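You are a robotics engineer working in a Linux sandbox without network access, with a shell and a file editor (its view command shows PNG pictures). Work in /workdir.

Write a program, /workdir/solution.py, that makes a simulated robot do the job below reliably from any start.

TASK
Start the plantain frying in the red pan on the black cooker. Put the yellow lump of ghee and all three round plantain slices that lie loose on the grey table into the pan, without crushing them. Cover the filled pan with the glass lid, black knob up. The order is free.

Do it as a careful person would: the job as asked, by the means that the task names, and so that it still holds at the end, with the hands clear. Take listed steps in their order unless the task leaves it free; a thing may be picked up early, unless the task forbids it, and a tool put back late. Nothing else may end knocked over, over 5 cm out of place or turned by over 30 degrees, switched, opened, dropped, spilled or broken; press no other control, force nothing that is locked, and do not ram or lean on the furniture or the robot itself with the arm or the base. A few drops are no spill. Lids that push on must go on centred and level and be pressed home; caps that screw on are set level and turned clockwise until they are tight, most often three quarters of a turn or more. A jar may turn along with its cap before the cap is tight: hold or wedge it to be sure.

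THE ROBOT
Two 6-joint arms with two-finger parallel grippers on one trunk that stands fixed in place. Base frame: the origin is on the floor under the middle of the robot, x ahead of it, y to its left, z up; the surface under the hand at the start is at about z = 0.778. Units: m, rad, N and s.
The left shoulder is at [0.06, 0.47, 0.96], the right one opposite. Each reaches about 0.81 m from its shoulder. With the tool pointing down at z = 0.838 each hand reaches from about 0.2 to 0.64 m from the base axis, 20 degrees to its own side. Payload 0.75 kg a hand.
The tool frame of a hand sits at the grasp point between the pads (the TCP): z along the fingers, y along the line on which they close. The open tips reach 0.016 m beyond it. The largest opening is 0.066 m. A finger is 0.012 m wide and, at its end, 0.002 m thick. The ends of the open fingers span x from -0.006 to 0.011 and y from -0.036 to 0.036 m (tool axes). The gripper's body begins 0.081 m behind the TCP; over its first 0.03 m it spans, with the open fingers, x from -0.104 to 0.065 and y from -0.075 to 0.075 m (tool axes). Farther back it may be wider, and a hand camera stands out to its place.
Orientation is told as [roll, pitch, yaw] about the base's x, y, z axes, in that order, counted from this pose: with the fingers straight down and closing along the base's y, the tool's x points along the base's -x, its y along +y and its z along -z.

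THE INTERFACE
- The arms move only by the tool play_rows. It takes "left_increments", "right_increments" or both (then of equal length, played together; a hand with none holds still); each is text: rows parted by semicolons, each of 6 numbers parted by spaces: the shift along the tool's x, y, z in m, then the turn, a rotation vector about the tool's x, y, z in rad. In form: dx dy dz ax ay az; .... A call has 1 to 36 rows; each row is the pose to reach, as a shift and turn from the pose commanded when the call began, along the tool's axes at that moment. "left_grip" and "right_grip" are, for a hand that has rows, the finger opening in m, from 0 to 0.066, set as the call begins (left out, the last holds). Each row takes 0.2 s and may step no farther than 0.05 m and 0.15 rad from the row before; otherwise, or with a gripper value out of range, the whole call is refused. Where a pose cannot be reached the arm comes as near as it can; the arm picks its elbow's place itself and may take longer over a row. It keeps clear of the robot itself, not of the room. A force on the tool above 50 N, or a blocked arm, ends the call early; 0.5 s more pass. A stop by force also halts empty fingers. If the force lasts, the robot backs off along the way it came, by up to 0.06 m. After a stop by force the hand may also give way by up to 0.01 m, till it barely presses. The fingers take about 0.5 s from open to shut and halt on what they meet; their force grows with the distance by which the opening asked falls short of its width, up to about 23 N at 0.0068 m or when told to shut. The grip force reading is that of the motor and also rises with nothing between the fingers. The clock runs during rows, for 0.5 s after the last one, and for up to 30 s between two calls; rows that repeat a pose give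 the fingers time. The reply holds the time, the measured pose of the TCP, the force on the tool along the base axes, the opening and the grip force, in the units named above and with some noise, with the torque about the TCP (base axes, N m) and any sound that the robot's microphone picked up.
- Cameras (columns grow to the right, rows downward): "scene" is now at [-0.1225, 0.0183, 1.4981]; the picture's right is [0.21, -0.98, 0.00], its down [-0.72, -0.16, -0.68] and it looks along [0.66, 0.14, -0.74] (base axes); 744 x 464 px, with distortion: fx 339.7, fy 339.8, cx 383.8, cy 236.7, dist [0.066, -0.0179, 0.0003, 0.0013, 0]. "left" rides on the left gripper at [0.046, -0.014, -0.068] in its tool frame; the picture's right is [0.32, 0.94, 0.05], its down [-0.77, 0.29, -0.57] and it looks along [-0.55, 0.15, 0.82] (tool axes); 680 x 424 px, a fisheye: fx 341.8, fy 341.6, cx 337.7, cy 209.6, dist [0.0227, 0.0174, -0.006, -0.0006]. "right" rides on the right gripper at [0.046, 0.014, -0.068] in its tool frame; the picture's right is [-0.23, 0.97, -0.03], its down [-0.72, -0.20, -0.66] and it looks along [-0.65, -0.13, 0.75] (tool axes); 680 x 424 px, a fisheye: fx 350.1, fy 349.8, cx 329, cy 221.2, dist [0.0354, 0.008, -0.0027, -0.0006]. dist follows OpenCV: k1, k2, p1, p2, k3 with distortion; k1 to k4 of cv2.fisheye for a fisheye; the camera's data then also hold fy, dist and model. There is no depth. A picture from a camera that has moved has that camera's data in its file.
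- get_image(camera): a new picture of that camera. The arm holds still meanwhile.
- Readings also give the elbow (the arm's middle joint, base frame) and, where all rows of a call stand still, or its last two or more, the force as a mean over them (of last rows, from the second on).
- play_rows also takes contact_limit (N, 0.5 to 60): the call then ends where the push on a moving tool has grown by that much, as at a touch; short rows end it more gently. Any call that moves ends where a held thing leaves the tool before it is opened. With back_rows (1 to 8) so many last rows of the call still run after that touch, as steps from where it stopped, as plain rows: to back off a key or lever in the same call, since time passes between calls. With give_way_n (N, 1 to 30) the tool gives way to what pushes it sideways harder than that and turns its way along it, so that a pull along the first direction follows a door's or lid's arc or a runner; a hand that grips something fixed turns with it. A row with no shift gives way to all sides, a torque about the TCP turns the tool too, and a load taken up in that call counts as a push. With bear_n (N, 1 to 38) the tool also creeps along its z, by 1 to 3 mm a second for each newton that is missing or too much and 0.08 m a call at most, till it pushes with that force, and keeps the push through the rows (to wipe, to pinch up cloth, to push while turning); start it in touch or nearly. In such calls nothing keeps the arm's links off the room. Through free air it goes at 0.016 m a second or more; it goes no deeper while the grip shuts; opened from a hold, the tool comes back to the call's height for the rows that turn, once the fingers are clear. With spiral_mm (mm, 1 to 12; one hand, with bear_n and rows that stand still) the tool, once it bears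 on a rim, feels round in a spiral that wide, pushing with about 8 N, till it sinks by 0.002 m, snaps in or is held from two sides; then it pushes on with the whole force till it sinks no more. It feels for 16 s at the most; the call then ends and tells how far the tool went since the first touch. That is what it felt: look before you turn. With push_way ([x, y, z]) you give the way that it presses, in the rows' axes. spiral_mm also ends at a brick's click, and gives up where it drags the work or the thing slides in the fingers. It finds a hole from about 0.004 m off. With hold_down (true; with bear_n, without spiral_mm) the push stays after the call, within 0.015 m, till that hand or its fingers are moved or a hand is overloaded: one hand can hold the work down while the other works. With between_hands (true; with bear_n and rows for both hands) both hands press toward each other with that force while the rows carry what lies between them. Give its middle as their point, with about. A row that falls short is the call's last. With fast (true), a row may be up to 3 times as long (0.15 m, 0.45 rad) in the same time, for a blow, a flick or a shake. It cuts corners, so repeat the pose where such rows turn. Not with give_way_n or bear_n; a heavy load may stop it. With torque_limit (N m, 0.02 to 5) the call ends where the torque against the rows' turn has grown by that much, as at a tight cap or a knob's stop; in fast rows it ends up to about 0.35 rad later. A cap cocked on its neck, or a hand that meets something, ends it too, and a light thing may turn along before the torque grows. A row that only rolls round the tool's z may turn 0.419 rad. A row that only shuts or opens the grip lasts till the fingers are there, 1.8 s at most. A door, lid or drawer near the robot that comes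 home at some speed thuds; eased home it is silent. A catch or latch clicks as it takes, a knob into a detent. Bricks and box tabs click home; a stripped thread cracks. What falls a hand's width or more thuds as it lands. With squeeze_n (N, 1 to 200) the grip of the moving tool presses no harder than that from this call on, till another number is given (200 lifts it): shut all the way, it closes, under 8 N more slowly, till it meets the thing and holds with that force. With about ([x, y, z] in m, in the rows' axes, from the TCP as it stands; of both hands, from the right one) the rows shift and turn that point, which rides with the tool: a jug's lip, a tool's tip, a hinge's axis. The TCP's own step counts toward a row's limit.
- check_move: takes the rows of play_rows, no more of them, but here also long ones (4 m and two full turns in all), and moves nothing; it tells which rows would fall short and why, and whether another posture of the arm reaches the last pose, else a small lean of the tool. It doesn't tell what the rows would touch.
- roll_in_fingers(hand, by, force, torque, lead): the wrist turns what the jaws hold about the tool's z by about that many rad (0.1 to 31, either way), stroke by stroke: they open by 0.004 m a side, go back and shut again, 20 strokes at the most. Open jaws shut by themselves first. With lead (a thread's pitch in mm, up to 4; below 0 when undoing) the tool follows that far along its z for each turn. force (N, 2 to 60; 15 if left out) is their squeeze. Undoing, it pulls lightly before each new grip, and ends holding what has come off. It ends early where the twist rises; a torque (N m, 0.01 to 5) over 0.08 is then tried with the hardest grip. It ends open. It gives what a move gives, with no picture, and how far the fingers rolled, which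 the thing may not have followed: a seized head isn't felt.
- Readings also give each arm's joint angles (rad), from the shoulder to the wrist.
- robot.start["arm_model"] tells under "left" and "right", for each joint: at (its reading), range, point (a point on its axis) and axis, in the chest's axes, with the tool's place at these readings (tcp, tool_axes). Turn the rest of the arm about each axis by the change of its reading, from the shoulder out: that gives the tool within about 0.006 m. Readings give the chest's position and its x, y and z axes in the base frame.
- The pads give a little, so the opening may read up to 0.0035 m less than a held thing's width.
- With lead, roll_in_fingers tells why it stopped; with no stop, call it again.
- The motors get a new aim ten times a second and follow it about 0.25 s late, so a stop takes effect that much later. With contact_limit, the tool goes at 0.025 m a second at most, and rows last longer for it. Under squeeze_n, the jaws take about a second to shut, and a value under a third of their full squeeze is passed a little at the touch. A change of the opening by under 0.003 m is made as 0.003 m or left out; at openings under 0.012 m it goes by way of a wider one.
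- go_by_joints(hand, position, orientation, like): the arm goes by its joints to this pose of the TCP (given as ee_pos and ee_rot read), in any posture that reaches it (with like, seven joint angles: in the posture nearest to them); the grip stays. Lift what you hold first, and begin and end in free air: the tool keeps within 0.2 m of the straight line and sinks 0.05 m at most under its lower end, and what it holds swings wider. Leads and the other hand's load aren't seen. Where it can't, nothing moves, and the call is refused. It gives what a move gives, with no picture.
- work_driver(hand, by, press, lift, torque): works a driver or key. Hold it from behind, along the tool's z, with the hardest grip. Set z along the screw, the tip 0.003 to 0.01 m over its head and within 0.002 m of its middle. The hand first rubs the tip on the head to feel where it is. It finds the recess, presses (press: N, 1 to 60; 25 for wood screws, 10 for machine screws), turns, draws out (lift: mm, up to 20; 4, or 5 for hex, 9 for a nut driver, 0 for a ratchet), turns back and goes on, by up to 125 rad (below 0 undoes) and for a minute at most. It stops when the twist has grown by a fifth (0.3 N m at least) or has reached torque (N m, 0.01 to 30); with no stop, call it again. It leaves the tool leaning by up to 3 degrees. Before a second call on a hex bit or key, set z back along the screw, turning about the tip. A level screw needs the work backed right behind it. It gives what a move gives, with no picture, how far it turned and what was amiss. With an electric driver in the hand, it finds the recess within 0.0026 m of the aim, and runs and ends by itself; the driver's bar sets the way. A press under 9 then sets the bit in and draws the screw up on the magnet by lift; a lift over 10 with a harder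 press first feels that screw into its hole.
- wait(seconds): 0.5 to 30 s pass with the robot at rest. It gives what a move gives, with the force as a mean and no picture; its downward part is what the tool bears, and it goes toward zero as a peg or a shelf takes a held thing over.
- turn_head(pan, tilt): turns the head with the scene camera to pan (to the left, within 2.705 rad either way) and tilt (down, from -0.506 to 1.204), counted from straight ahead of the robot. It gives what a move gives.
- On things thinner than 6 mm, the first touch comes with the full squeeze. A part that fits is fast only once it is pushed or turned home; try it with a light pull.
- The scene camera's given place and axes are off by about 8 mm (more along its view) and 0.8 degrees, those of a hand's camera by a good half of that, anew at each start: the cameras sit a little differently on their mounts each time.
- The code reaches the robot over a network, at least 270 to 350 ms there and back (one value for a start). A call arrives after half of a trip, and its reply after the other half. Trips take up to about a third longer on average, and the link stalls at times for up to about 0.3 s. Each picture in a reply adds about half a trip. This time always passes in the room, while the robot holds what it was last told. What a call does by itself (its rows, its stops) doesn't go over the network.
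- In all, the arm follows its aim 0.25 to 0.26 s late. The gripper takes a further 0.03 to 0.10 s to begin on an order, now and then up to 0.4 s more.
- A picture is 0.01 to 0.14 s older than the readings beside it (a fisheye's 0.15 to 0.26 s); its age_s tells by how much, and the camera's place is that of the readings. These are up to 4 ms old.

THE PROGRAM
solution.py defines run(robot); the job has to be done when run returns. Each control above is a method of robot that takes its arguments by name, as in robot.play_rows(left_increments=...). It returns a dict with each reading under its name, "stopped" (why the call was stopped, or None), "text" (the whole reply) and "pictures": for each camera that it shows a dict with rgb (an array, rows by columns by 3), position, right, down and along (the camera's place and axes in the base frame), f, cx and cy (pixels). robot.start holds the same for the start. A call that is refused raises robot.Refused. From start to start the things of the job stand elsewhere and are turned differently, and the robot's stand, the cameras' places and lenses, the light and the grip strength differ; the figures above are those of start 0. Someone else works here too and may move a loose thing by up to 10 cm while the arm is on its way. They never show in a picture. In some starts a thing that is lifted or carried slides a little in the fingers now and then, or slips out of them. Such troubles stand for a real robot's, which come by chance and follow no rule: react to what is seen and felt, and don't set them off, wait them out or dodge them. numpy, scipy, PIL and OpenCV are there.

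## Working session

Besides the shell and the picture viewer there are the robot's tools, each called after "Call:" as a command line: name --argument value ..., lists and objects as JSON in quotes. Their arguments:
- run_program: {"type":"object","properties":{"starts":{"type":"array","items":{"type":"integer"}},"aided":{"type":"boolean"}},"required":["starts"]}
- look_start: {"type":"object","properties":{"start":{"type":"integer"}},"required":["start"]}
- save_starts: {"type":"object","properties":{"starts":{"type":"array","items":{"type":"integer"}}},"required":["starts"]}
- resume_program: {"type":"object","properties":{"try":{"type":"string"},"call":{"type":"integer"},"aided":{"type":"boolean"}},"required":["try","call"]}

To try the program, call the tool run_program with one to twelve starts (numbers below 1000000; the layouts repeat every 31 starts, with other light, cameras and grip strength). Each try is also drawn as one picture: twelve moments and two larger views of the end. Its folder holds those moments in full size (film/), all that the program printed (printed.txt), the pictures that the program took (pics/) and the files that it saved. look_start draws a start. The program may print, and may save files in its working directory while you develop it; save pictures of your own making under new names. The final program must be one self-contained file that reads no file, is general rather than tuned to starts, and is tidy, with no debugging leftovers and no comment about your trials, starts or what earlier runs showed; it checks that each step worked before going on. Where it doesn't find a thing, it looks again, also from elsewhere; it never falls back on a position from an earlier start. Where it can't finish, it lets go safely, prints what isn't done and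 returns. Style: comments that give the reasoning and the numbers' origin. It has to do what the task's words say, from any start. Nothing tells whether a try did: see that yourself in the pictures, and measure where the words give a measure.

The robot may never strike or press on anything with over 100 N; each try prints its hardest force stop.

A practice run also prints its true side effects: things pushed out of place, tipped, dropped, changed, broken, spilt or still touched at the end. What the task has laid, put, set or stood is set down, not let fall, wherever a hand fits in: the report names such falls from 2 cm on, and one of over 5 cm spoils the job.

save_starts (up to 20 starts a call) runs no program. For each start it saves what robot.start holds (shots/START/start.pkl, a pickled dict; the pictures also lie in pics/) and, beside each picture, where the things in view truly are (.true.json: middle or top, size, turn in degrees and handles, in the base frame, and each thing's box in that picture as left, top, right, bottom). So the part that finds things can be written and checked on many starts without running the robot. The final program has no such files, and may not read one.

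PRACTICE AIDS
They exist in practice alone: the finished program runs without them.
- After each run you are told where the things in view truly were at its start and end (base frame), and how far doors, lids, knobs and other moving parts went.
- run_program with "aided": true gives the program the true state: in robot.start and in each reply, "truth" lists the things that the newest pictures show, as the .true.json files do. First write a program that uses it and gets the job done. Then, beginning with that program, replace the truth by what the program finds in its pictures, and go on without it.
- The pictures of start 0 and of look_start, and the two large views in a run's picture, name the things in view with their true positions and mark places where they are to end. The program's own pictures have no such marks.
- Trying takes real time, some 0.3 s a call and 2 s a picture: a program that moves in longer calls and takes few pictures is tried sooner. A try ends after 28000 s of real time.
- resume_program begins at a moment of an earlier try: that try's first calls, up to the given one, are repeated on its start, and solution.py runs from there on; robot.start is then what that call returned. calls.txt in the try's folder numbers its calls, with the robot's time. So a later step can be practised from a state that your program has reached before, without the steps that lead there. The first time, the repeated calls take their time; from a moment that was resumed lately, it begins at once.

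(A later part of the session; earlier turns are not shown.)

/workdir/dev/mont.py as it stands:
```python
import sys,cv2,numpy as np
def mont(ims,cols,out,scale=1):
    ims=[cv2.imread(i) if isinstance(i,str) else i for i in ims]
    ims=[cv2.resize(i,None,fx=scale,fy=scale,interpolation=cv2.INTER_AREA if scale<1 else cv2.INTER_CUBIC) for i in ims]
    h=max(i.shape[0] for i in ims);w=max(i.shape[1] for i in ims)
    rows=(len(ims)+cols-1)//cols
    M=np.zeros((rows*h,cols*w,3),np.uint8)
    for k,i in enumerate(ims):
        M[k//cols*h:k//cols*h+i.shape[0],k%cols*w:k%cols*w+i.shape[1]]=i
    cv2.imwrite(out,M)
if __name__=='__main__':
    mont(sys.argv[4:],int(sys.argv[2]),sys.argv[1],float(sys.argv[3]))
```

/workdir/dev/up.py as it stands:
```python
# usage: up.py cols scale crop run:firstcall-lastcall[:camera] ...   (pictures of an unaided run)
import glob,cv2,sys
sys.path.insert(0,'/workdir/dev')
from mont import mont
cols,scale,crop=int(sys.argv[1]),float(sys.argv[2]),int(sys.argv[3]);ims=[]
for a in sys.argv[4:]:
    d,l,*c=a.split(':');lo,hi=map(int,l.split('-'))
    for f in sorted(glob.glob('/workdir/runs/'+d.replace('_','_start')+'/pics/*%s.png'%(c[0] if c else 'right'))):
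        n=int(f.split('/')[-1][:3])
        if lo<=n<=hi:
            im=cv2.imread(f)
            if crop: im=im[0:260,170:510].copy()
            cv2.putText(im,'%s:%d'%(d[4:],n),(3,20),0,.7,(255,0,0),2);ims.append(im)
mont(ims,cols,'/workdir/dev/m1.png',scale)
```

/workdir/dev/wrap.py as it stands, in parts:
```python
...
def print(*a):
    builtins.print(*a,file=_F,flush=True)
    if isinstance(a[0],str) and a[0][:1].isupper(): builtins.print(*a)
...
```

```bash
cd /workdir && python - <<'E'
import cv2,numpy as np
for n,pts in ((21,[(224,85),(300,125),(323,179),(381,145),(260,40),(300,70),(330,20)]),(24,[(322,25),(331,93),(298,141),(360,141),(400,30)]),(39,[(271,42),(353,80),(377,140),(437,100),(330,10)])):
    im=cv2.imread('runs/056_start524864/pics/%03d_right.png'%n)[...,::-1]
    for x,y in pts:
        print(n,(x,y),im[y-4:y+5,x-4:x+5].reshape(-1,3).mean(0).round())
E
ls dev
```

```text
21 (224, 85) [246. 247. 224.]
21 (300, 125) [246. 247. 226.]
21 (323, 179) [246. 248. 207.]
21 (381, 145) [209. 217. 168.]
21 (260, 40) [206. 211. 194.]
21 (300, 70) [206. 209. 192.]
21 (330, 20) [210. 215. 198.]
24 (322, 25) [243. 244. 218.]
24 (331, 93) [243. 244. 223.]
24 (298, 141) [243. 245. 195.]
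24 (360, 141) [206. 215. 167.]
24 (400, 30) [202. 205. 188.]
39 (271, 42) [244. 246. 218.]
39 (353, 80) [244. 245. 225.]
39 (377, 140) [244. 246. 204.]
39 (437, 100) [207. 217. 172.]
39 (330, 10) [207. 212. 195.]
[585560, 328301, 830836, 157187, 544745, 170138, 554199, 14430, 26940, 895038, 977084, 623844] [1, 11, 5, 17, 13, 10, 12, 15, 1, 6, 26, 0]
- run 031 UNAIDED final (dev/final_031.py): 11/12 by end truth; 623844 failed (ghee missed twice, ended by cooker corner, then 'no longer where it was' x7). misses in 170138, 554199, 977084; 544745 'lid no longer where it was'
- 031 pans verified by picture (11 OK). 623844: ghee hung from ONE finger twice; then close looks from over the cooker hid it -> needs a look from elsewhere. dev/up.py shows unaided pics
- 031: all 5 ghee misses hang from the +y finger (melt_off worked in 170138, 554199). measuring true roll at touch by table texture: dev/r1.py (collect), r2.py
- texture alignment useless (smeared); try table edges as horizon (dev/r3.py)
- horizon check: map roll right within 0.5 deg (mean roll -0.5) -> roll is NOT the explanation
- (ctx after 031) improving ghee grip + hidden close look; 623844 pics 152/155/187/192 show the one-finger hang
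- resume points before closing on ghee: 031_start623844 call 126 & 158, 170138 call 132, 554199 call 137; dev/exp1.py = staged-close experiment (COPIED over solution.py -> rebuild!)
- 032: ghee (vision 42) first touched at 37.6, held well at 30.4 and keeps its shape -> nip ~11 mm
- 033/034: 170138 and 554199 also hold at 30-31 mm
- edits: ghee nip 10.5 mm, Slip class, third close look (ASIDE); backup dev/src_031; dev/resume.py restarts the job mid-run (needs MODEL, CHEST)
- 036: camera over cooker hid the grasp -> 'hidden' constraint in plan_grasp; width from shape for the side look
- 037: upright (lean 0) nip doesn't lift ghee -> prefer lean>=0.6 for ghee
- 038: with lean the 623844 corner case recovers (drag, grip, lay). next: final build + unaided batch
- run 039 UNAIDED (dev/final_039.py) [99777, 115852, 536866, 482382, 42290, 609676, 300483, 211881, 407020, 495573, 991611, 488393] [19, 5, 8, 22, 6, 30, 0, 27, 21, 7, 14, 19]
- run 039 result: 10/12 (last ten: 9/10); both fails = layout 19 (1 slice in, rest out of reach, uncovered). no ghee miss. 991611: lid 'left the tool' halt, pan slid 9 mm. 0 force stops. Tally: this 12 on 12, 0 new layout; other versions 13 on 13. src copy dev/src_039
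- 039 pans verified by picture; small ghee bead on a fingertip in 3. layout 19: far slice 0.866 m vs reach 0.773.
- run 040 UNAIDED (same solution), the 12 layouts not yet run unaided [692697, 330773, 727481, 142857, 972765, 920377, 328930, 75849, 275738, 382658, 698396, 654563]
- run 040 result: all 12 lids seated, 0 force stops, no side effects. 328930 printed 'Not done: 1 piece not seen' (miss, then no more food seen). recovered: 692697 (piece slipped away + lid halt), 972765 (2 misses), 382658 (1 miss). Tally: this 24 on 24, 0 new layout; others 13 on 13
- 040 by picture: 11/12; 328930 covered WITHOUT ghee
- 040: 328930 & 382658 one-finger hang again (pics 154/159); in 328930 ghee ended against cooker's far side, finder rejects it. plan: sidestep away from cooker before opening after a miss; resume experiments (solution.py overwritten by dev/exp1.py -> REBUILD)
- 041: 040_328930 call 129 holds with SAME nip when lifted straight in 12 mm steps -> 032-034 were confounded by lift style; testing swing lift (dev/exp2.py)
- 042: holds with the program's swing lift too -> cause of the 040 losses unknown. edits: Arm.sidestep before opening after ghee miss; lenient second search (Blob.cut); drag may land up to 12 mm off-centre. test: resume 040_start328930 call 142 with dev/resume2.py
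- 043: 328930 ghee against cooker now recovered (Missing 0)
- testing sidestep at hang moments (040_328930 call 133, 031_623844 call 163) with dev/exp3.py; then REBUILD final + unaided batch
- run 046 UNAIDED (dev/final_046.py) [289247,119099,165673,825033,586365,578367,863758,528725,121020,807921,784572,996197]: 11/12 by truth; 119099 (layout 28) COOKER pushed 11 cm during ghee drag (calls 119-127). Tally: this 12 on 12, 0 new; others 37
a1.py
a2.py
a3.py
a4.py
a5.py
b1.py
b2.py
b3.py
b4.py
base0.py
build.sh
c1.py
c2.py
c3.py
cling.py
droptest.py
e1.py
e2.py
ed.py
ends.py
exp1.py
exp2.py
exp3.py
exp4.py
exp5.py
f1.py
f2.py
f3.pkl
f3.py
f3data.py
f4.py
ff.py
final_031.py
final_039.py
final_046.py
final_056.py
foodonly.py
g1.pkl
g1.py
g2.py
g3.py
geo.py
gr.sh
h1.py
h2.py
h3.py
h4.py
h5.py
h6.py
i1.py
i2.py
k1.py
ld.sh
lidonly.py
lidwatch.py
m1.png
m2.png
mont.py
moves.py
moves2.py
ms.py
obs.pkl
p1.py
p2.py
pan.py
pics.py
q2.py
r1.py
r1_027_107.pkl
r1_027_18.pkl
r1_027_25.pkl
r1_027_26.pkl
r1_027_27.pkl
r1_027_29.pkl
r1_027_30.pkl
r1_027_65.pkl
r1_027_90.pkl
r1_029_12.pkl
r1_029_26.pkl
r1_029_4.pkl
r1_029_7.pkl
r1_029_78.pkl
r1_029_9.pkl
r2.py
r3.py
r4.py
replay.py
resume.py
resume2.py
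s1.pkl
s1.py
s1data.py
s2.pkl
s2.py
s2a.py
s3.py
s4.py
src_014
src_017
src_019
src_025
src_029
src_031
src_039
src_046
src_056
t1.py
tab.py
tab2.py
tab3.py
tr.sh
truth.py
up.py
wrap.py
```

```bash
cd /workdir && cat src/45_kitchen.py
```

```text
# ---------------------------------------------------------------- what is where

class Food:
    """A piece of food outside the pan."""

    def __init__(self, landmark, blob):
        self.landmark, self.support = landmark, blob.support
        self.shape = blob                   # the sighting from most nearly above
        self.yellows = []                   # its colour in each picture of the hand's camera
        self.last = None                    # the view and the ray of the newest sighting
        self.grasp = self.seat = None       # the tool's axes as it was taken; its place in them


class Kitchen(Map):
    """The map, with the things of the job as its landmarks."""

    # The pan's cross-section, as shares of its radius and depth: floor, wall, rim and handle.
    PAN_PROFILE = np.array([(0.0, 0.06), (0.62, 0.06), (0.85, 0.3), (1.0, 1.0), (1.25, 1.42),
                            (1.39, 1.42)])

    def __init__(self, arms):
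        super().__init__(arms)
        self.pan = self.cooker = self.knob = None       # the cooker's is its far right corner
        self.rims = self.walls = None       # the bare pan, as the head and the right hand saw it
        self.open_views = {hand: [] for hand in arms}   # taken with the fingers wide open
        self.tips = {hand: {1: [], -1: []} for hand in arms}
        self.food = []
        self.lenient = False                # whether a piece counts that the cooker partly hides
        self.filling = []                   # places of the food in the pan, from its centre
        self.berth = 0.0                    # the cooker counts as so much larger once it was bumped

    def level(self, support):
        top = self.where(self.cooker)[2]
        return {"table": self.table, "cooker": top, "pan": top + 0.004}[support]

    def spot(self, food):
        """A piece's place, on the line of its newest sighting in case it was moved a little."""
        view, ray = food.last
        sight = view.axes @ ray
        return view.origin + sight * (sight @ (self.where(food.landmark) - view.origin))

    def beside_cooker(self, points):
        """Horizontal distance from the cooker. Its corners are rounded by 15 mm, and its far
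        side lies 3 mm beyond the edge that the pictures show."""
        ahead, left = (heading(self.extra(self.cooker) + angle) for angle in (0, np.pi / 2))
        local = (points - self.where(self.cooker) - 0.003 * ahead) @ np.column_stack([-ahead, left])
        beyond = np.maximum(abs(local - COOKER_SIZE / 2) - COOKER_SIZE / 2 + 0.015, 0)
        return np.maximum(np.linalg.norm(beyond, axis=-1) - 0.015, 0)

    def surface(self, view, ray):
        """What a piece of food on this ray lies on, and that surface's level."""
        rim = self.where(self.pan)
        if apart(view.on_level(ray, rim[2]), rim) < self.extra(self.pan):
            support = "pan"
        elif self.beside_cooker(view.on_level(ray, self.level("cooker"))) == 0:
            support = "cooker"
        else:
            support = "table"
        return support, self.level(support)

    def clearance(self, points, but=None):
        """Distance of points from cooker, pan and food, each taken as solid down to the table,
        so that a hand which is clear stays clear on its way straight up."""
        def distance(sideways, top):
            return np.hypot(np.maximum(sideways, 0), np.maximum(points[..., 2] - top, 0))

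        def radius(centre):
            return np.linalg.norm((points - centre)[..., :2], axis=-1)

        rim, top = self.where(self.pan), self.level("cooker")
        least, out = distance(self.beside_cooker(points) - self.berth, top), radius(rim)
        shares = np.linspace(*self.PAN_PROFILE[[1, -1], 0], 15)[1:]
        if but and but.support == "cooker":     # there the hand has to feel for the handles instead
            least, shares = np.inf, shares[shares < 1.1]
        for share in shares:
            height = top + (rim[2] - top) * np.interp(share, *self.PAN_PROFILE.T)
            least = np.minimum(least, distance(abs(out - share * self.extra(self.pan)), height))
        lumps = [self.where(food.landmark) for food in self.food if food is not but]
        for lump in lumps + [rim + offset for offset in self.filling]:
            least = np.minimum(least, distance(radius(lump) - FOOD_RADIUS, lump[2] + FOOD_MIDDLE))
        return least

    # Sightings. In each, doubt is how far off the camera's own error may show a thing: 6 mm
    # for the head once it is in the map, and up to 5 cm for a hand, whose arm errs by degrees.

    def note_fingertips(self, view):
        """The open fingers' tips, seen by the hand's own camera, show how that camera sits.
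        The room passes behind them, so only they stay dark in all pictures so far."""
        views, tips = self.open_views[view.camera], self.tips[view.camera]
        if view.opening < OPEN - 0.002 or all(len(found) >= 3 for found in tips.values()):
            return
        views.append(view)
        brightest = np.max([cv2.GaussianBlur(each.grey, (0, 0), 0.7) for each in views], axis=0)
        for side, found in tips.items():
            tip = find_fingertip(view, brightest, side)
            found += [] if tip is None else [tip]
        if all(tips.values()):
            self.sightings.get(views[0], []).clear()        # one sighting holds the median of all
            self.note(views[0], "tips", None,
                      view.rays([np.median(found, axis=0) for found in tips.values()]))
            self.solve((200, 20))
            self.place(view)
        print('tips',view.camera,{s:np.array(t).tolist() for s,t in tips.items()},self.value[view.camera,"mount"]*1000) #dbg

    def rim_in(self, view, span):
        """Places on the pan's rim, sought within span of where it was; None if it isn't seen."""
        if self.pan is None:
            guess, radius = AHEAD + (self.table + COOKER_HEIGHT + PAN_DEPTH) * UP, PAN_RADIUS
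        else:
            guess, radius = self.where(self.pan), self.extra(self.pan)
        ring = search_ring(view, guess, radius * np.linspace(0.9, 1.1, 11), span)
        places = trace_ring(view, *ring, 0.01)
        print('  rim',view.camera,len(places),*( [fit_circle(places)[0]-guess,'%.4f'%fit_circle(places)[1]] if len(places)>5 else [])) #dbg
        return places if len(places) > 0.3 * len(ANGLES) else None

    def note_pan(self, view, doubt):
        """Enter the rim. If it is farther off than the camera can err, the pan has been moved."""
        places = self.rim_in(view, 0.25 if self.pan is None else 0.13)
        if places is None:
            return False
        centre = fit_circle(places)[0]
        if self.pan is None:
            self.pan = self.landmark(centre, COOKER_HEIGHT + PAN_DEPTH, 0.004, PAN_RADIUS, 0.004)
        elif apart(centre, self.where(self.pan)) > doubt:
            print('  PAN MOVED') #dbg
            height, radius = self.value[self.pan][2:]
            self.pan = self.landmark(centre, height, 0.001, radius, 0.001)
        self.note(view, "ring", self.pan, view.rays_to(places))
        return True

    def find_cooker(self, view):
        """Trace the right and the far edge of the black top that the pan stands on."""
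        middle = flat(self.where(self.pan)) + (self.table + COOKER_HEIGHT) * UP
        ahead, left = heading(0.0), heading(np.pi / 2)
        right = trace_edge(view, middle - 0.16 * (ahead + left), ahead, -left, 0.32, 0.12, 0.35)
        if len(right) < 20:
            return False
        yaw = np.arctan(np.polyfit(right[:, 0], right[:, 1], 1)[0])
        ahead, left = heading(yaw), heading(yaw + np.pi / 2)
        start = middle + 0.16 * ahead + (right.mean(axis=0) - middle) @ left * left
        far = trace_edge(view, start, left, ahead, COOKER_SIZE[1], 0.1, 0.04)
        if len(far) < 10:
            return False
        corner = start + (far.mean(axis=0) - start) @ ahead * ahead
        self.cooker = self.landmark(corner, COOKER_HEIGHT, 0.002, yaw, 0.1)
        return True

    def note_cooker(self, view, doubt):
        corner, yaw = self.where(self.cooker), self.extra(self.cooker)
        ahead, left = heading(yaw), heading(yaw + np.pi / 2)
        for kind, along, outward, length in (("far edge", left, ahead, COOKER_SIZE[1]),
                                             ("right edge", -ahead, -left, COOKER_SIZE[0])):
            # From outside, the cooker's side shows, and the outline is its foot instead.
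            if (view.origin - corner) @ outward < -0.01:
                places = trace_edge(view, corner, along, outward, length, doubt + 0.01, 0.15)
                if len(places) >= 10:
                    self.note(view, kind, self.cooker, view.rays_to(places))

    def note_food(self, view, doubt, discover=True):
        """Enter the loose food that a view shows whole; gives the blob of each piece seen."""
        blobs = [blob for blob in find_food(view, self.surface)
                 if blob.whole and blob.support != "pan" and (self.lenient or not blob.cut)]
        seen = {}
        if blobs and self.food:
            places = np.array([self.where(food.landmark) for food in self.food])
            sights = unit(places - view.origin)[:, None]
            gaps = np.array([blob.centre for blob in blobs]) - places[:, None]
            gaps -= sights * (gaps * sights).sum(axis=2, keepdims=True)     # square to the sight
            # The camera's error shifts all pieces alike, by no more than doubt.
            shifts = [np.zeros(3)] + [gap for gap in gaps.reshape(-1, 3) if gap @ gap < doubt ** 2]
            shift = min(shifts, key=lambda s: 0.2 * np.linalg.norm(s) + np.minimum(
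                np.linalg.norm(gaps - s, axis=2).min(axis=1), 0.015).sum())
            for food, misses in zip(self.food, np.linalg.norm(gaps - shift, axis=2)):
                if misses.min() < 0.012 and blobs[misses.argmin()] not in seen.values():
                    seen[food] = blobs[misses.argmin()]
            print('  food shift',shift*1000,'matched',len(seen),'of',len(self.food)) #dbg
        for blob in blobs:
            if discover and blob.is_lump() and blob not in seen.values():
                landmark = self.landmark(blob.centre, blob.centre[2] - self.table, 0.002)
                self.food.append(Food(landmark, blob))
                seen[self.food[-1]] = blob
                print('  new food',view.camera,blob.support,blob.centre,'%.0f/%.0f y%.2f'%(blob.short*1e3,blob.long*1e3,blob.yellow)) #dbg
        for food, blob in seen.items():
            self.note(view, "point", food.landmark, blob.ray)
            food.last = view, blob.ray
            if view.camera != "scene":
                if not food.yellows or blob.steepness > food.shape.steepness:
                    food.shape = blob
                food.yellows.append(blob.yellow)
        return seen

    def note_filling(self, view):
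        """Count the pieces in the pan as discs that fit into its yellow; foam is too fine."""
        rim, step = self.where(self.pan), 0.001
        grid = level_grid(flat(rim) + (self.level("pan") + FOOD_MIDDLE) * UP, 0.11, step)
        yellow = view.sample(yellowness(view), grid) > 0.085
        yellow &= np.linalg.norm((grid - rim)[..., :2], axis=2) < 0.105
        self.filling = []
        while True:
            depth = ndimage.distance_transform_edt(yellow) * step
            if depth.max() < 0.4 * FOOD_RADIUS:
                print('  filling',np.array(self.filling)[...,:2].round(3).tolist()) #dbg
                return
            middle = grid.reshape(-1, 3)[depth.argmax()]
            self.filling.append(middle - rim)
            yellow &= np.linalg.norm(grid - middle, axis=2) > 1.2 * FOOD_RADIUS

    def note_knob(self, view, guess, doubt):
        """Enter the lid's knob; if it is farther off than the camera can err, it has been moved."""
        knobs = find_knobs(view, flat(guess) + (self.table + KNOB_HEIGHT) * UP, 0.18)
        print('  knobs',view.camera,[((k-guess).round(4),round(w,4)) for k,w in knobs]) #dbg
        if not knobs:
            return False
        knob, width = min(knobs, key=lambda found: apart(found[0], guess))
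        ray, distance = view.rays_to(knob), np.linalg.norm(knob - view.origin)
        if (self.knob is None
                or np.linalg.norm(view.rays_to(self.where(self.knob)) - ray) * distance > doubt):
            self.knob = self.landmark(knob, KNOB_HEIGHT, 0.003, KNOB_WIDTH, 0.001)
        self.note(view, "point", self.knob, ray)
        self.note(view, "width", self.knob, width / distance)
        self.solve()
        return True

    def cord_side(self, view):
        """The way from the knob to where the black cord lies on the lid's band; 0 if it doesn't."""
        band = flat(self.where(self.knob)) + (self.table + 0.015) * UP
        darkest = view.sample(view.grey, circle(band, LID_RADIUS + np.arange(-7, 15) * 0.002))
        pull = np.maximum(0.55 - darkest.min(axis=1), 0) @ circle(np.zeros(3), [1.0])[:, 0]
        print('  cord',pull) #dbg
        return unit(pull) if np.linalg.norm(pull) > 1 else np.zeros(3)      # 1: some 2 cm of cord

    def note_bare_pan(self, views):
        self.rims = [find_band(view, self.where(self.pan), 0.03) for view in views]
        self.walls = [trace_wall(view, rim) for view, rim in zip(views, self.rims)]

    def pan_shift(self, views):
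        """How far the pan has slid since it was seen bare. Its wall shows even under the lid."""
        shift, ways = np.zeros(3), np.tile(circle(np.zeros(3), [1.0])[:, 0], (len(views), 1))
        for scale in np.geomspace(0.02, 0.001, 8):
            walls = [trace_wall(view, rim + shift) for view, rim in zip(views, self.rims)]
            change = np.nan_to_num(np.ravel(walls) - np.ravel(self.walls), nan=1.0)
            weighted = ways.T / (1 + (change / scale) ** 2) ** 2
            shift += np.linalg.solve(weighted @ ways + 0.01 * np.eye(3), weighted @ change)
        print('  wall',shift,(abs(change) < 0.002).sum()) #dbg
        if (abs(change) < 0.002).sum() < len(ANGLES) / 8 or np.linalg.norm(shift) > 0.025:
            raise Trouble("the pan is no longer where it was")
        return shift

    def lid_offset(self, views, rise=0.0):
        """How far the lid's band is from its seat, by two lines of sight; rise is a first guess.
        The cameras have seen the bare rim from the same places, so their errors drop out."""
        seat, offset = self.pan_shift(views) + LID_RISE * UP, rise * UP
        for span in (0.05, 0.01):
            normal, pull = np.zeros((3, 3)), np.zeros(3)
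            for view, rim in zip(views, self.rims):
                band = find_band(view, rim + seat + offset, span)
                sight = unit(band - view.origin)
                across = np.eye(3) - np.outer(sight, sight)
                normal, pull = normal + across, pull + across @ (band - rim - seat)
            offset = np.linalg.solve(normal, pull)
        print('  lid ring',offset);lidtruth() #dbg
        return offset
```

```bash
cd /workdir
cat runs/056_start524864/pics/021_right.json; ls runs/056_start524864; cat dev/cling.py | head -30; python dev/up.py 4 0.56 0 056_524864:160-290 | tail -1
```

```text
{"position": [0.4973, -0.208, 1.0388], "right": [-0.2612, 0.96, 0.1009], "down": [0.662, 0.102, 0.7425], "along": [0.7026, 0.2607, -0.6621], "f": 343.7, "cx": 344.1, "cy": 206.5, "fy": 343.5, "dist": [0.0473, 0.0041, -0.0056, -0.0008], "model": "fisheye", "age_s": 0.199}calls.txt
film
film.png
pics
printed.txt
solution.py
import sys,pickle,re,numpy as np
sys.path.insert(0,'/workdir')
from solution import *
for d in sys.argv[1:]:
    L=pickle.load(open(d+'/log.pkl','rb'))
    tr=[l for l in open(d+'/trace.txt') if '[pic' in l or 'filling' in l]
    calls=[int(re.search(r'call (\d+)',a).group(1)) for a,b in zip(tr,tr[1:]) if 'filling' in b]
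    class R: start=L[0][2]
    job=Job(R);o=[]
    for i,(n,k,r) in enumerate(L):
        if n=='get_image':
            if k['camera']=='right' and (i in calls or i<40):
                v=job.view_of('right',r)
                if i in calls:
                    y=yellowness(v);f=[]
                    for side in (1,-1):
                        tip=v.finger_pixels(side)[0];rr,cc=np.indices(y.shape);dist=np.hypot(cc-tip[0],rr-tip[1])
                        dep=ndimage.distance_transform_edt(y>0.25)
                        f.append(dep[dist<dep+45].max())
                    o.append('%.0f'%max(f))
        else: job.reading=r
    print(d[5:],*o)
```

View /workdir/dev/m1.png

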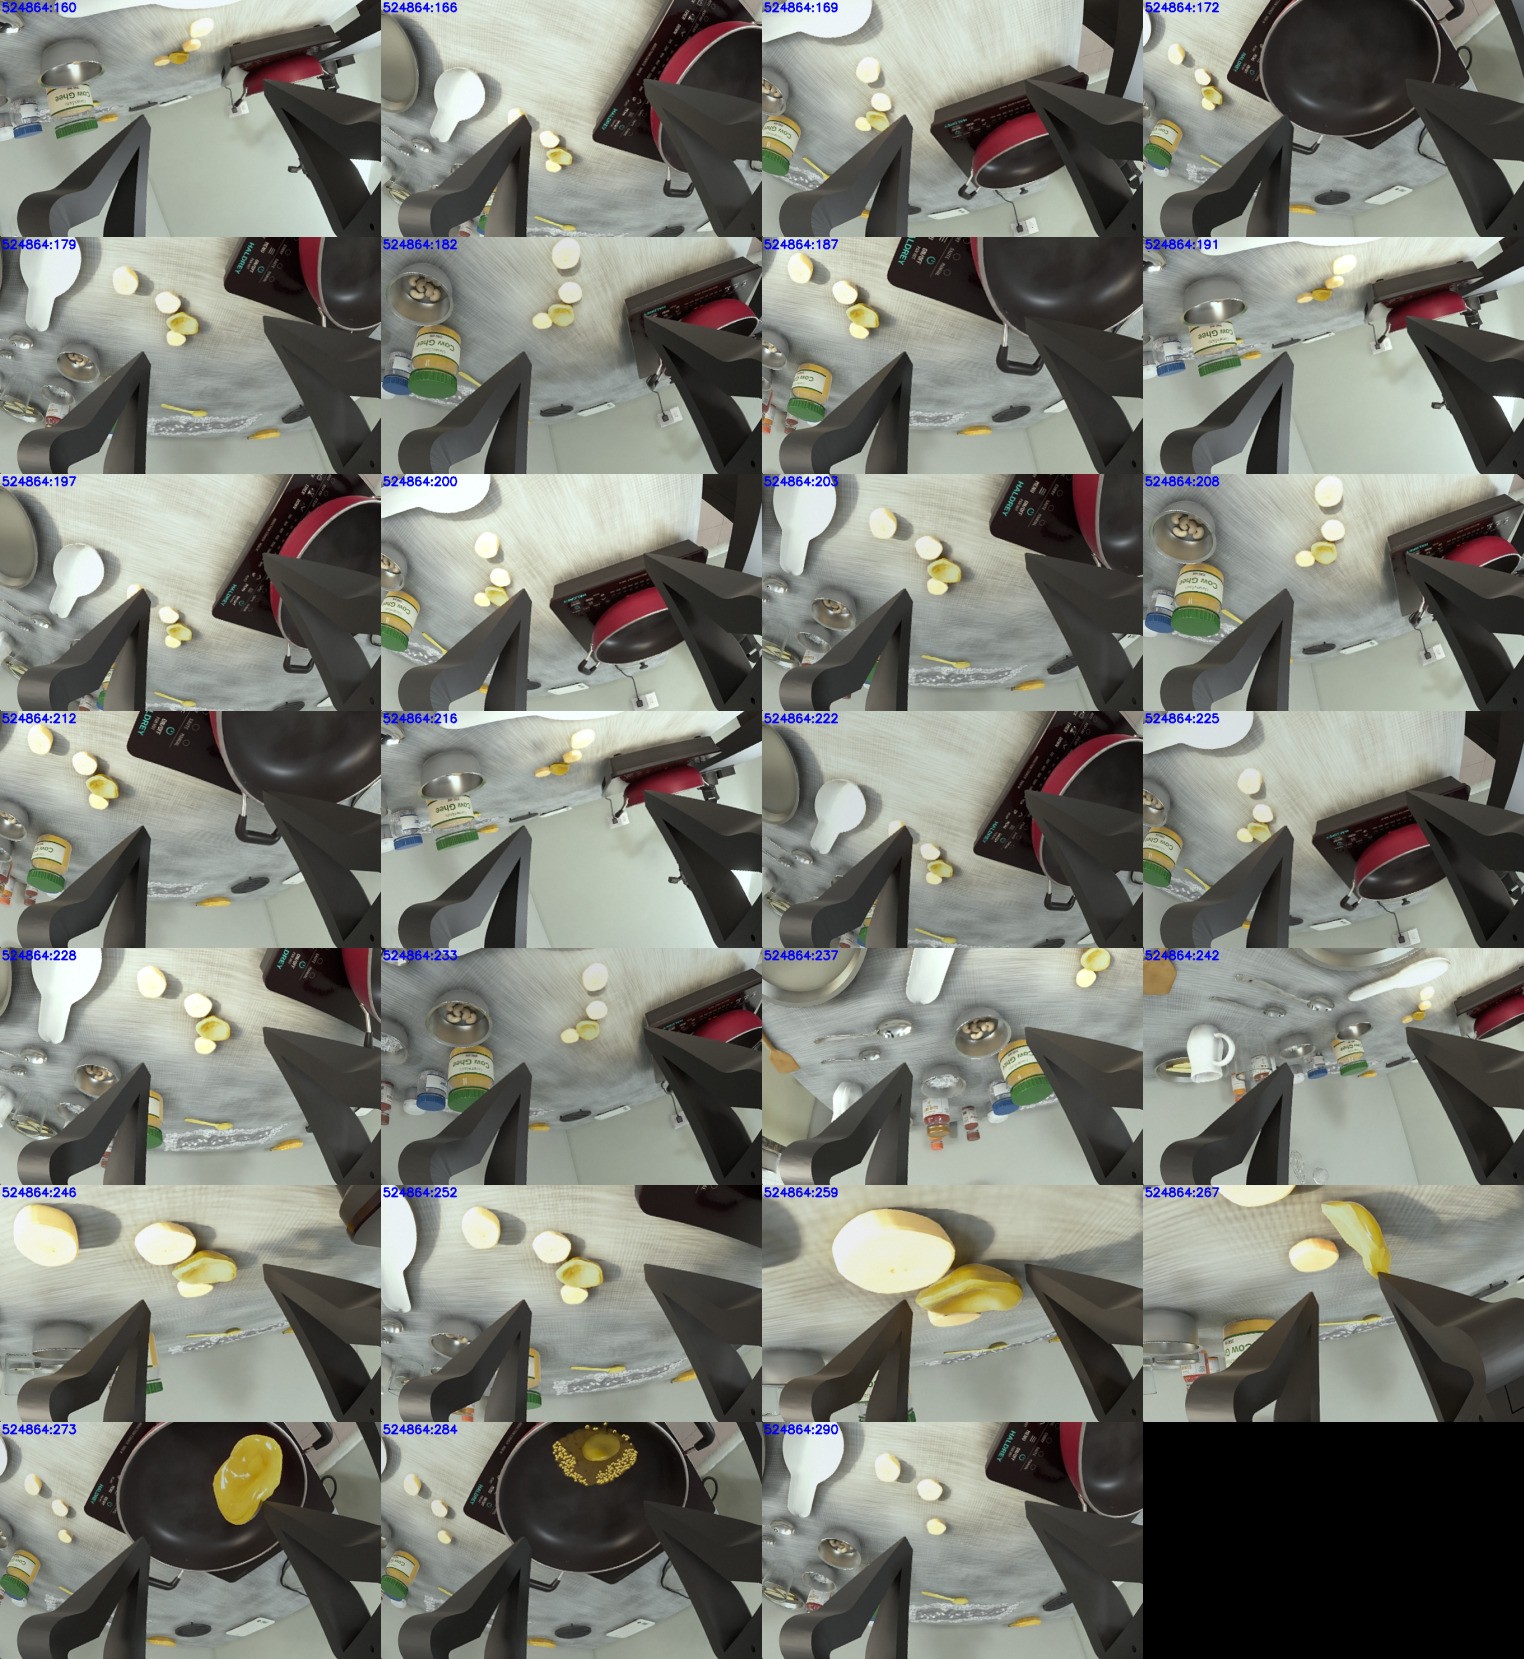

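```bash
cd /workdir && cat dev/truth.py; cat dev/mont.py; ls shots | wc -l; ls shots | tr '\n' ' '; ls shots/3 shots/3/pics; sed -n 1,40p runs/056_start524864/calls.txt | cut -c1-120; cat src/10_head.py; nproc
```

```text
import json,numpy as np
def truth(s):
    T={}
    for c in ['scene','right','left']:
        for t in json.load(open(f'/workdir/shots/{s}/pics/000_{c}.true.json'))['things']:
            T[(t['name'],tuple(t['centre']))]=t
    o={'slices':[]}
    for (n,c),t in sorted(T.items()):
        if n=='plantain slice': o['slices'].append(t)
        else: o[n]=t
    return o
import sys,cv2,numpy as np
def mont(ims,cols,out,scale=1):
    ims=[cv2.imread(i) if isinstance(i,str) else i for i in ims]
    ims=[cv2.resize(i,None,fx=scale,fy=scale,interpolation=cv2.INTER_AREA if scale<1 else cv2.INTER_CUBIC) for i in ims]
    h=max(i.shape[0] for i in ims);w=max(i.shape[1] for i in ims)
    rows=(len(ims)+cols-1)//cols
    M=np.zeros((rows*h,cols*w,3),np.uint8)
    for k,i in enumerate(ims):
        M[k//cols*h:k//cols*h+i.shape[0],k%cols*w:k%cols*w+i.shape[1]]=i
    cv2.imwrite(out,M)
if __name__=='__main__':
    mont(sys.argv[4:],int(sys.argv[2]),sys.argv[1],float(sys.argv[3]))
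37
0 1 10 11 112 12 13 14 15 16 17 18 19 2 20 21 22 23 24 25 26 27 28 29 3 30 31 4 45 5 50 6 623844 7 8 81 9 shots/3:
pics
start.pkl

shots/3/pics:
000_left.json
000_left.png
000_left.true.json
000_right.json
000_right.png
000_right.true.json
000_scene.json
000_scene.png
000_scene.true.json
1 2.8 s play_rows
2 3.9 s go_by_joints
3 4.2 s get_image
4 7.8 s play_rows
5 8.9 s go_by_joints
6 9.3 s get_image
7 10.8 s turn_head
8 11.2 s get_image
9 12.6 s play_rows
10 16.4 s play_rows
11 16.8 s get_image
12 21.0 s play_rows
13 22.0 s go_by_joints
14 22.4 s get_image
15 26.4 s play_rows
16 27.4 s play_rows
17 27.7 s get_image
18 30.9 s play_rows
19 31.9 s play_rows
20 32.3 s get_image
21 33.6 s play_rows
22 36.4 s play_rows
23 37.5 s play_rows
24 37.8 s get_image
25 39.1 s play_rows
26 42.0 s play_rows
27 43.0 s play_rows
28 43.3 s get_image
29 44.9 s play_rows
30 47.9 s play_rows
31 48.9 s play_rows
32 49.3 s get_image
33 52.4 s play_rows
34 53.4 s play_rows
35 53.8 s get_image
36 55.1 s play_rows
37 58.4 s play_rows
38 59.4 s play_rows
39 59.7 s get_image
40 63.5 s play_rows
"""Put the ghee and the plantain slices into the pan and cover it with the lid.

The right hand moves the food, the left hand the lid. The arms' readings are some degrees
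off, so all pictures go into one least-squares map that holds the things' places together
with the cameras' errors. Each thing is looked at again just before it is touched, and each
step is checked in a picture afterwards. Units: m, rad and N, in the base frame.
"""
import contextlib
import itertools

import cv2
import numpy as np
from scipy import ndimage
from scipy.spatial.transform import Rotation

UP = np.array([0.0, 0.0, 1.0])
DOWN = np.diag([-1.0, 1.0, -1.0])       # the tool's axes at roll = pitch = yaw = 0
AHEAD = np.array([0.47, 0.0, 0.0])      # middle of the area that both hands reach

# Usual sizes of the things. They only start the search; the map measures them anew.
TABLE_Z = 0.778
COOKER_HEIGHT = 0.06
COOKER_SIZE = np.array([0.31, 0.38])
PAN_DEPTH = 0.065
PAN_RADIUS = 0.118                      # inner edge of the steel rim
LID_RADIUS = 0.119                      # middle of the lid's steel band
LID_RISE = 0.004                        # height of that band over the rim, with the lid seated
KNOB_HEIGHT = 0.055                     # middle of the knob's cap over the lid's foot
KNOB_WIDTH = 0.042
FOOD_MIDDLE = 0.006                     # half the thickness of a slice or of the ghee
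FOOD_RADIUS = 0.022
PIECES = 4                              # the ghee and three slices

# The hand, in tool axes, from the robot's data.
TIP = np.array([0.003, 0.0, 0.016])     # midway between the fingers' ends
TIP_HALF_WIDTH = 0.005
OPEN = 0.066
SAG = 0.015                             # the elbow's friction leaves a hand so far under its aim
FULL_SQUEEZE = 200                      # this value of squeeze_n lifts the limit on the grip

ANGLES = np.linspace(0, 2 * np.pi, 120, endpoint=False)     # 6 mm apart on the pan's rim


class Trouble(Exception):
    """A step could not be done."""


class Bump(Trouble):
    """A hand has met something where it expected free room."""


class Slip(Trouble):
    """The robot reports that a held thing has left the hand."""


# ---------------------------------------------------------------- geometry

def unit(vectors):
    return vectors / np.linalg.norm(vectors, axis=-1, keepdims=True)


def turn(vector):
    """Rotation matrix of a rotation vector."""
    return cv2.Rodrigues(np.asarray(vector, float))[0]


def turn_vector(matrix):
    return Rotation.from_matrix(matrix).as_rotvec()


def heading(angle):
    return np.array([np.cos(angle), np.sin(angle), 0.0])


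def flat(vector):
    return np.array([vector[0], vector[1], 0.0])


def apart(a, b):
    """Horizontal distance."""
    return float(np.hypot(a[0] - b[0], a[1] - b[1]))


def circle(centre, radii):
    """Places on level circles, as an array of angles by radii."""
    ways = np.column_stack([np.cos(ANGLES), np.sin(ANGLES), np.zeros_like(ANGLES)])
    return centre + ways[:, None, :] * np.asarray(radii)[..., None]


def on_table(places):
    """Whether places lie in the part of the room where the table is sought."""
    return (places[..., 0] > 0.2) & (places[..., 0] < 1.0) & (abs(places[..., 1]) < 0.7)


def attitude(azimuth, lean):
    """Tool axes with the fingers leaning from straight down toward the azimuth, closing level."""
    angles = np.stack(np.broadcast_arrays(azimuth, np.pi - np.asarray(lean)), -1)
    return Rotation.from_euler("ZY", angles).as_matrix()


def combinations(*ranges):
    return [grid.ravel() for grid in np.meshgrid(*ranges)]


def read_pose(reading, hand):
    axes = Rotation.from_euler("xyz", reading[hand + "_ee_rot"]).as_matrix() @ DOWN
    return np.array(reading[hand + "_ee_pos"], float), axes


def finger_outline(side, opening):
    """Corners of one finger's cross-sections, from its end to its root."""
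    # z, middle in x, half width in x, thickness in y, as the hand's silhouette shows them.
    sections = [(0.016, 0.003, 0.005, 0.002), (-0.014, 0.001, 0.014, 0.016),
                (-0.026, 0.001, 0.019, 0.020), (-0.038, 0.0, 0.023, 0.024),
                (-0.048, 0.0, 0.028, 0.025), (-0.068, 0.0, 0.021, 0.026)]
    return np.array([[x + sign * half, side * (opening / 2 + depth), z]
                     for z, x, half, thickness in sections
                     for sign in (1, -1) for depth in (thickness, 0.0)])


2
```

```bash
cd /workdir && python - <<'E'
import cv2,numpy as np,glob,sys
sys.path.insert(0,'dev')
from mont import mont
ims=[]
for d in sorted(glob.glob('runs/03[19]_start*')+glob.glob('runs/04[06]_start*')+glob.glob('runs/05[056]_start*')+glob.glob('runs/02[79]_start*')+glob.glob('runs/017_start*')):
    fs=sorted(glob.glob(d+'/pics/*.png'))
    sc=[i for i,f in enumerate(fs) if 'scene' in f]
    if len(sc)<3: continue
    f=fs[sc[2]+1]
    im=cv2.imread(f)[20:230,170:450].copy();cv2.putText(im,d[5:].replace('start',''),(3,16),0,.55,(255,0,0),2);ims.append(im)
print(len(ims))
mont(ims,10,'dev/m1.png',.56)
E
```

```text
94
```

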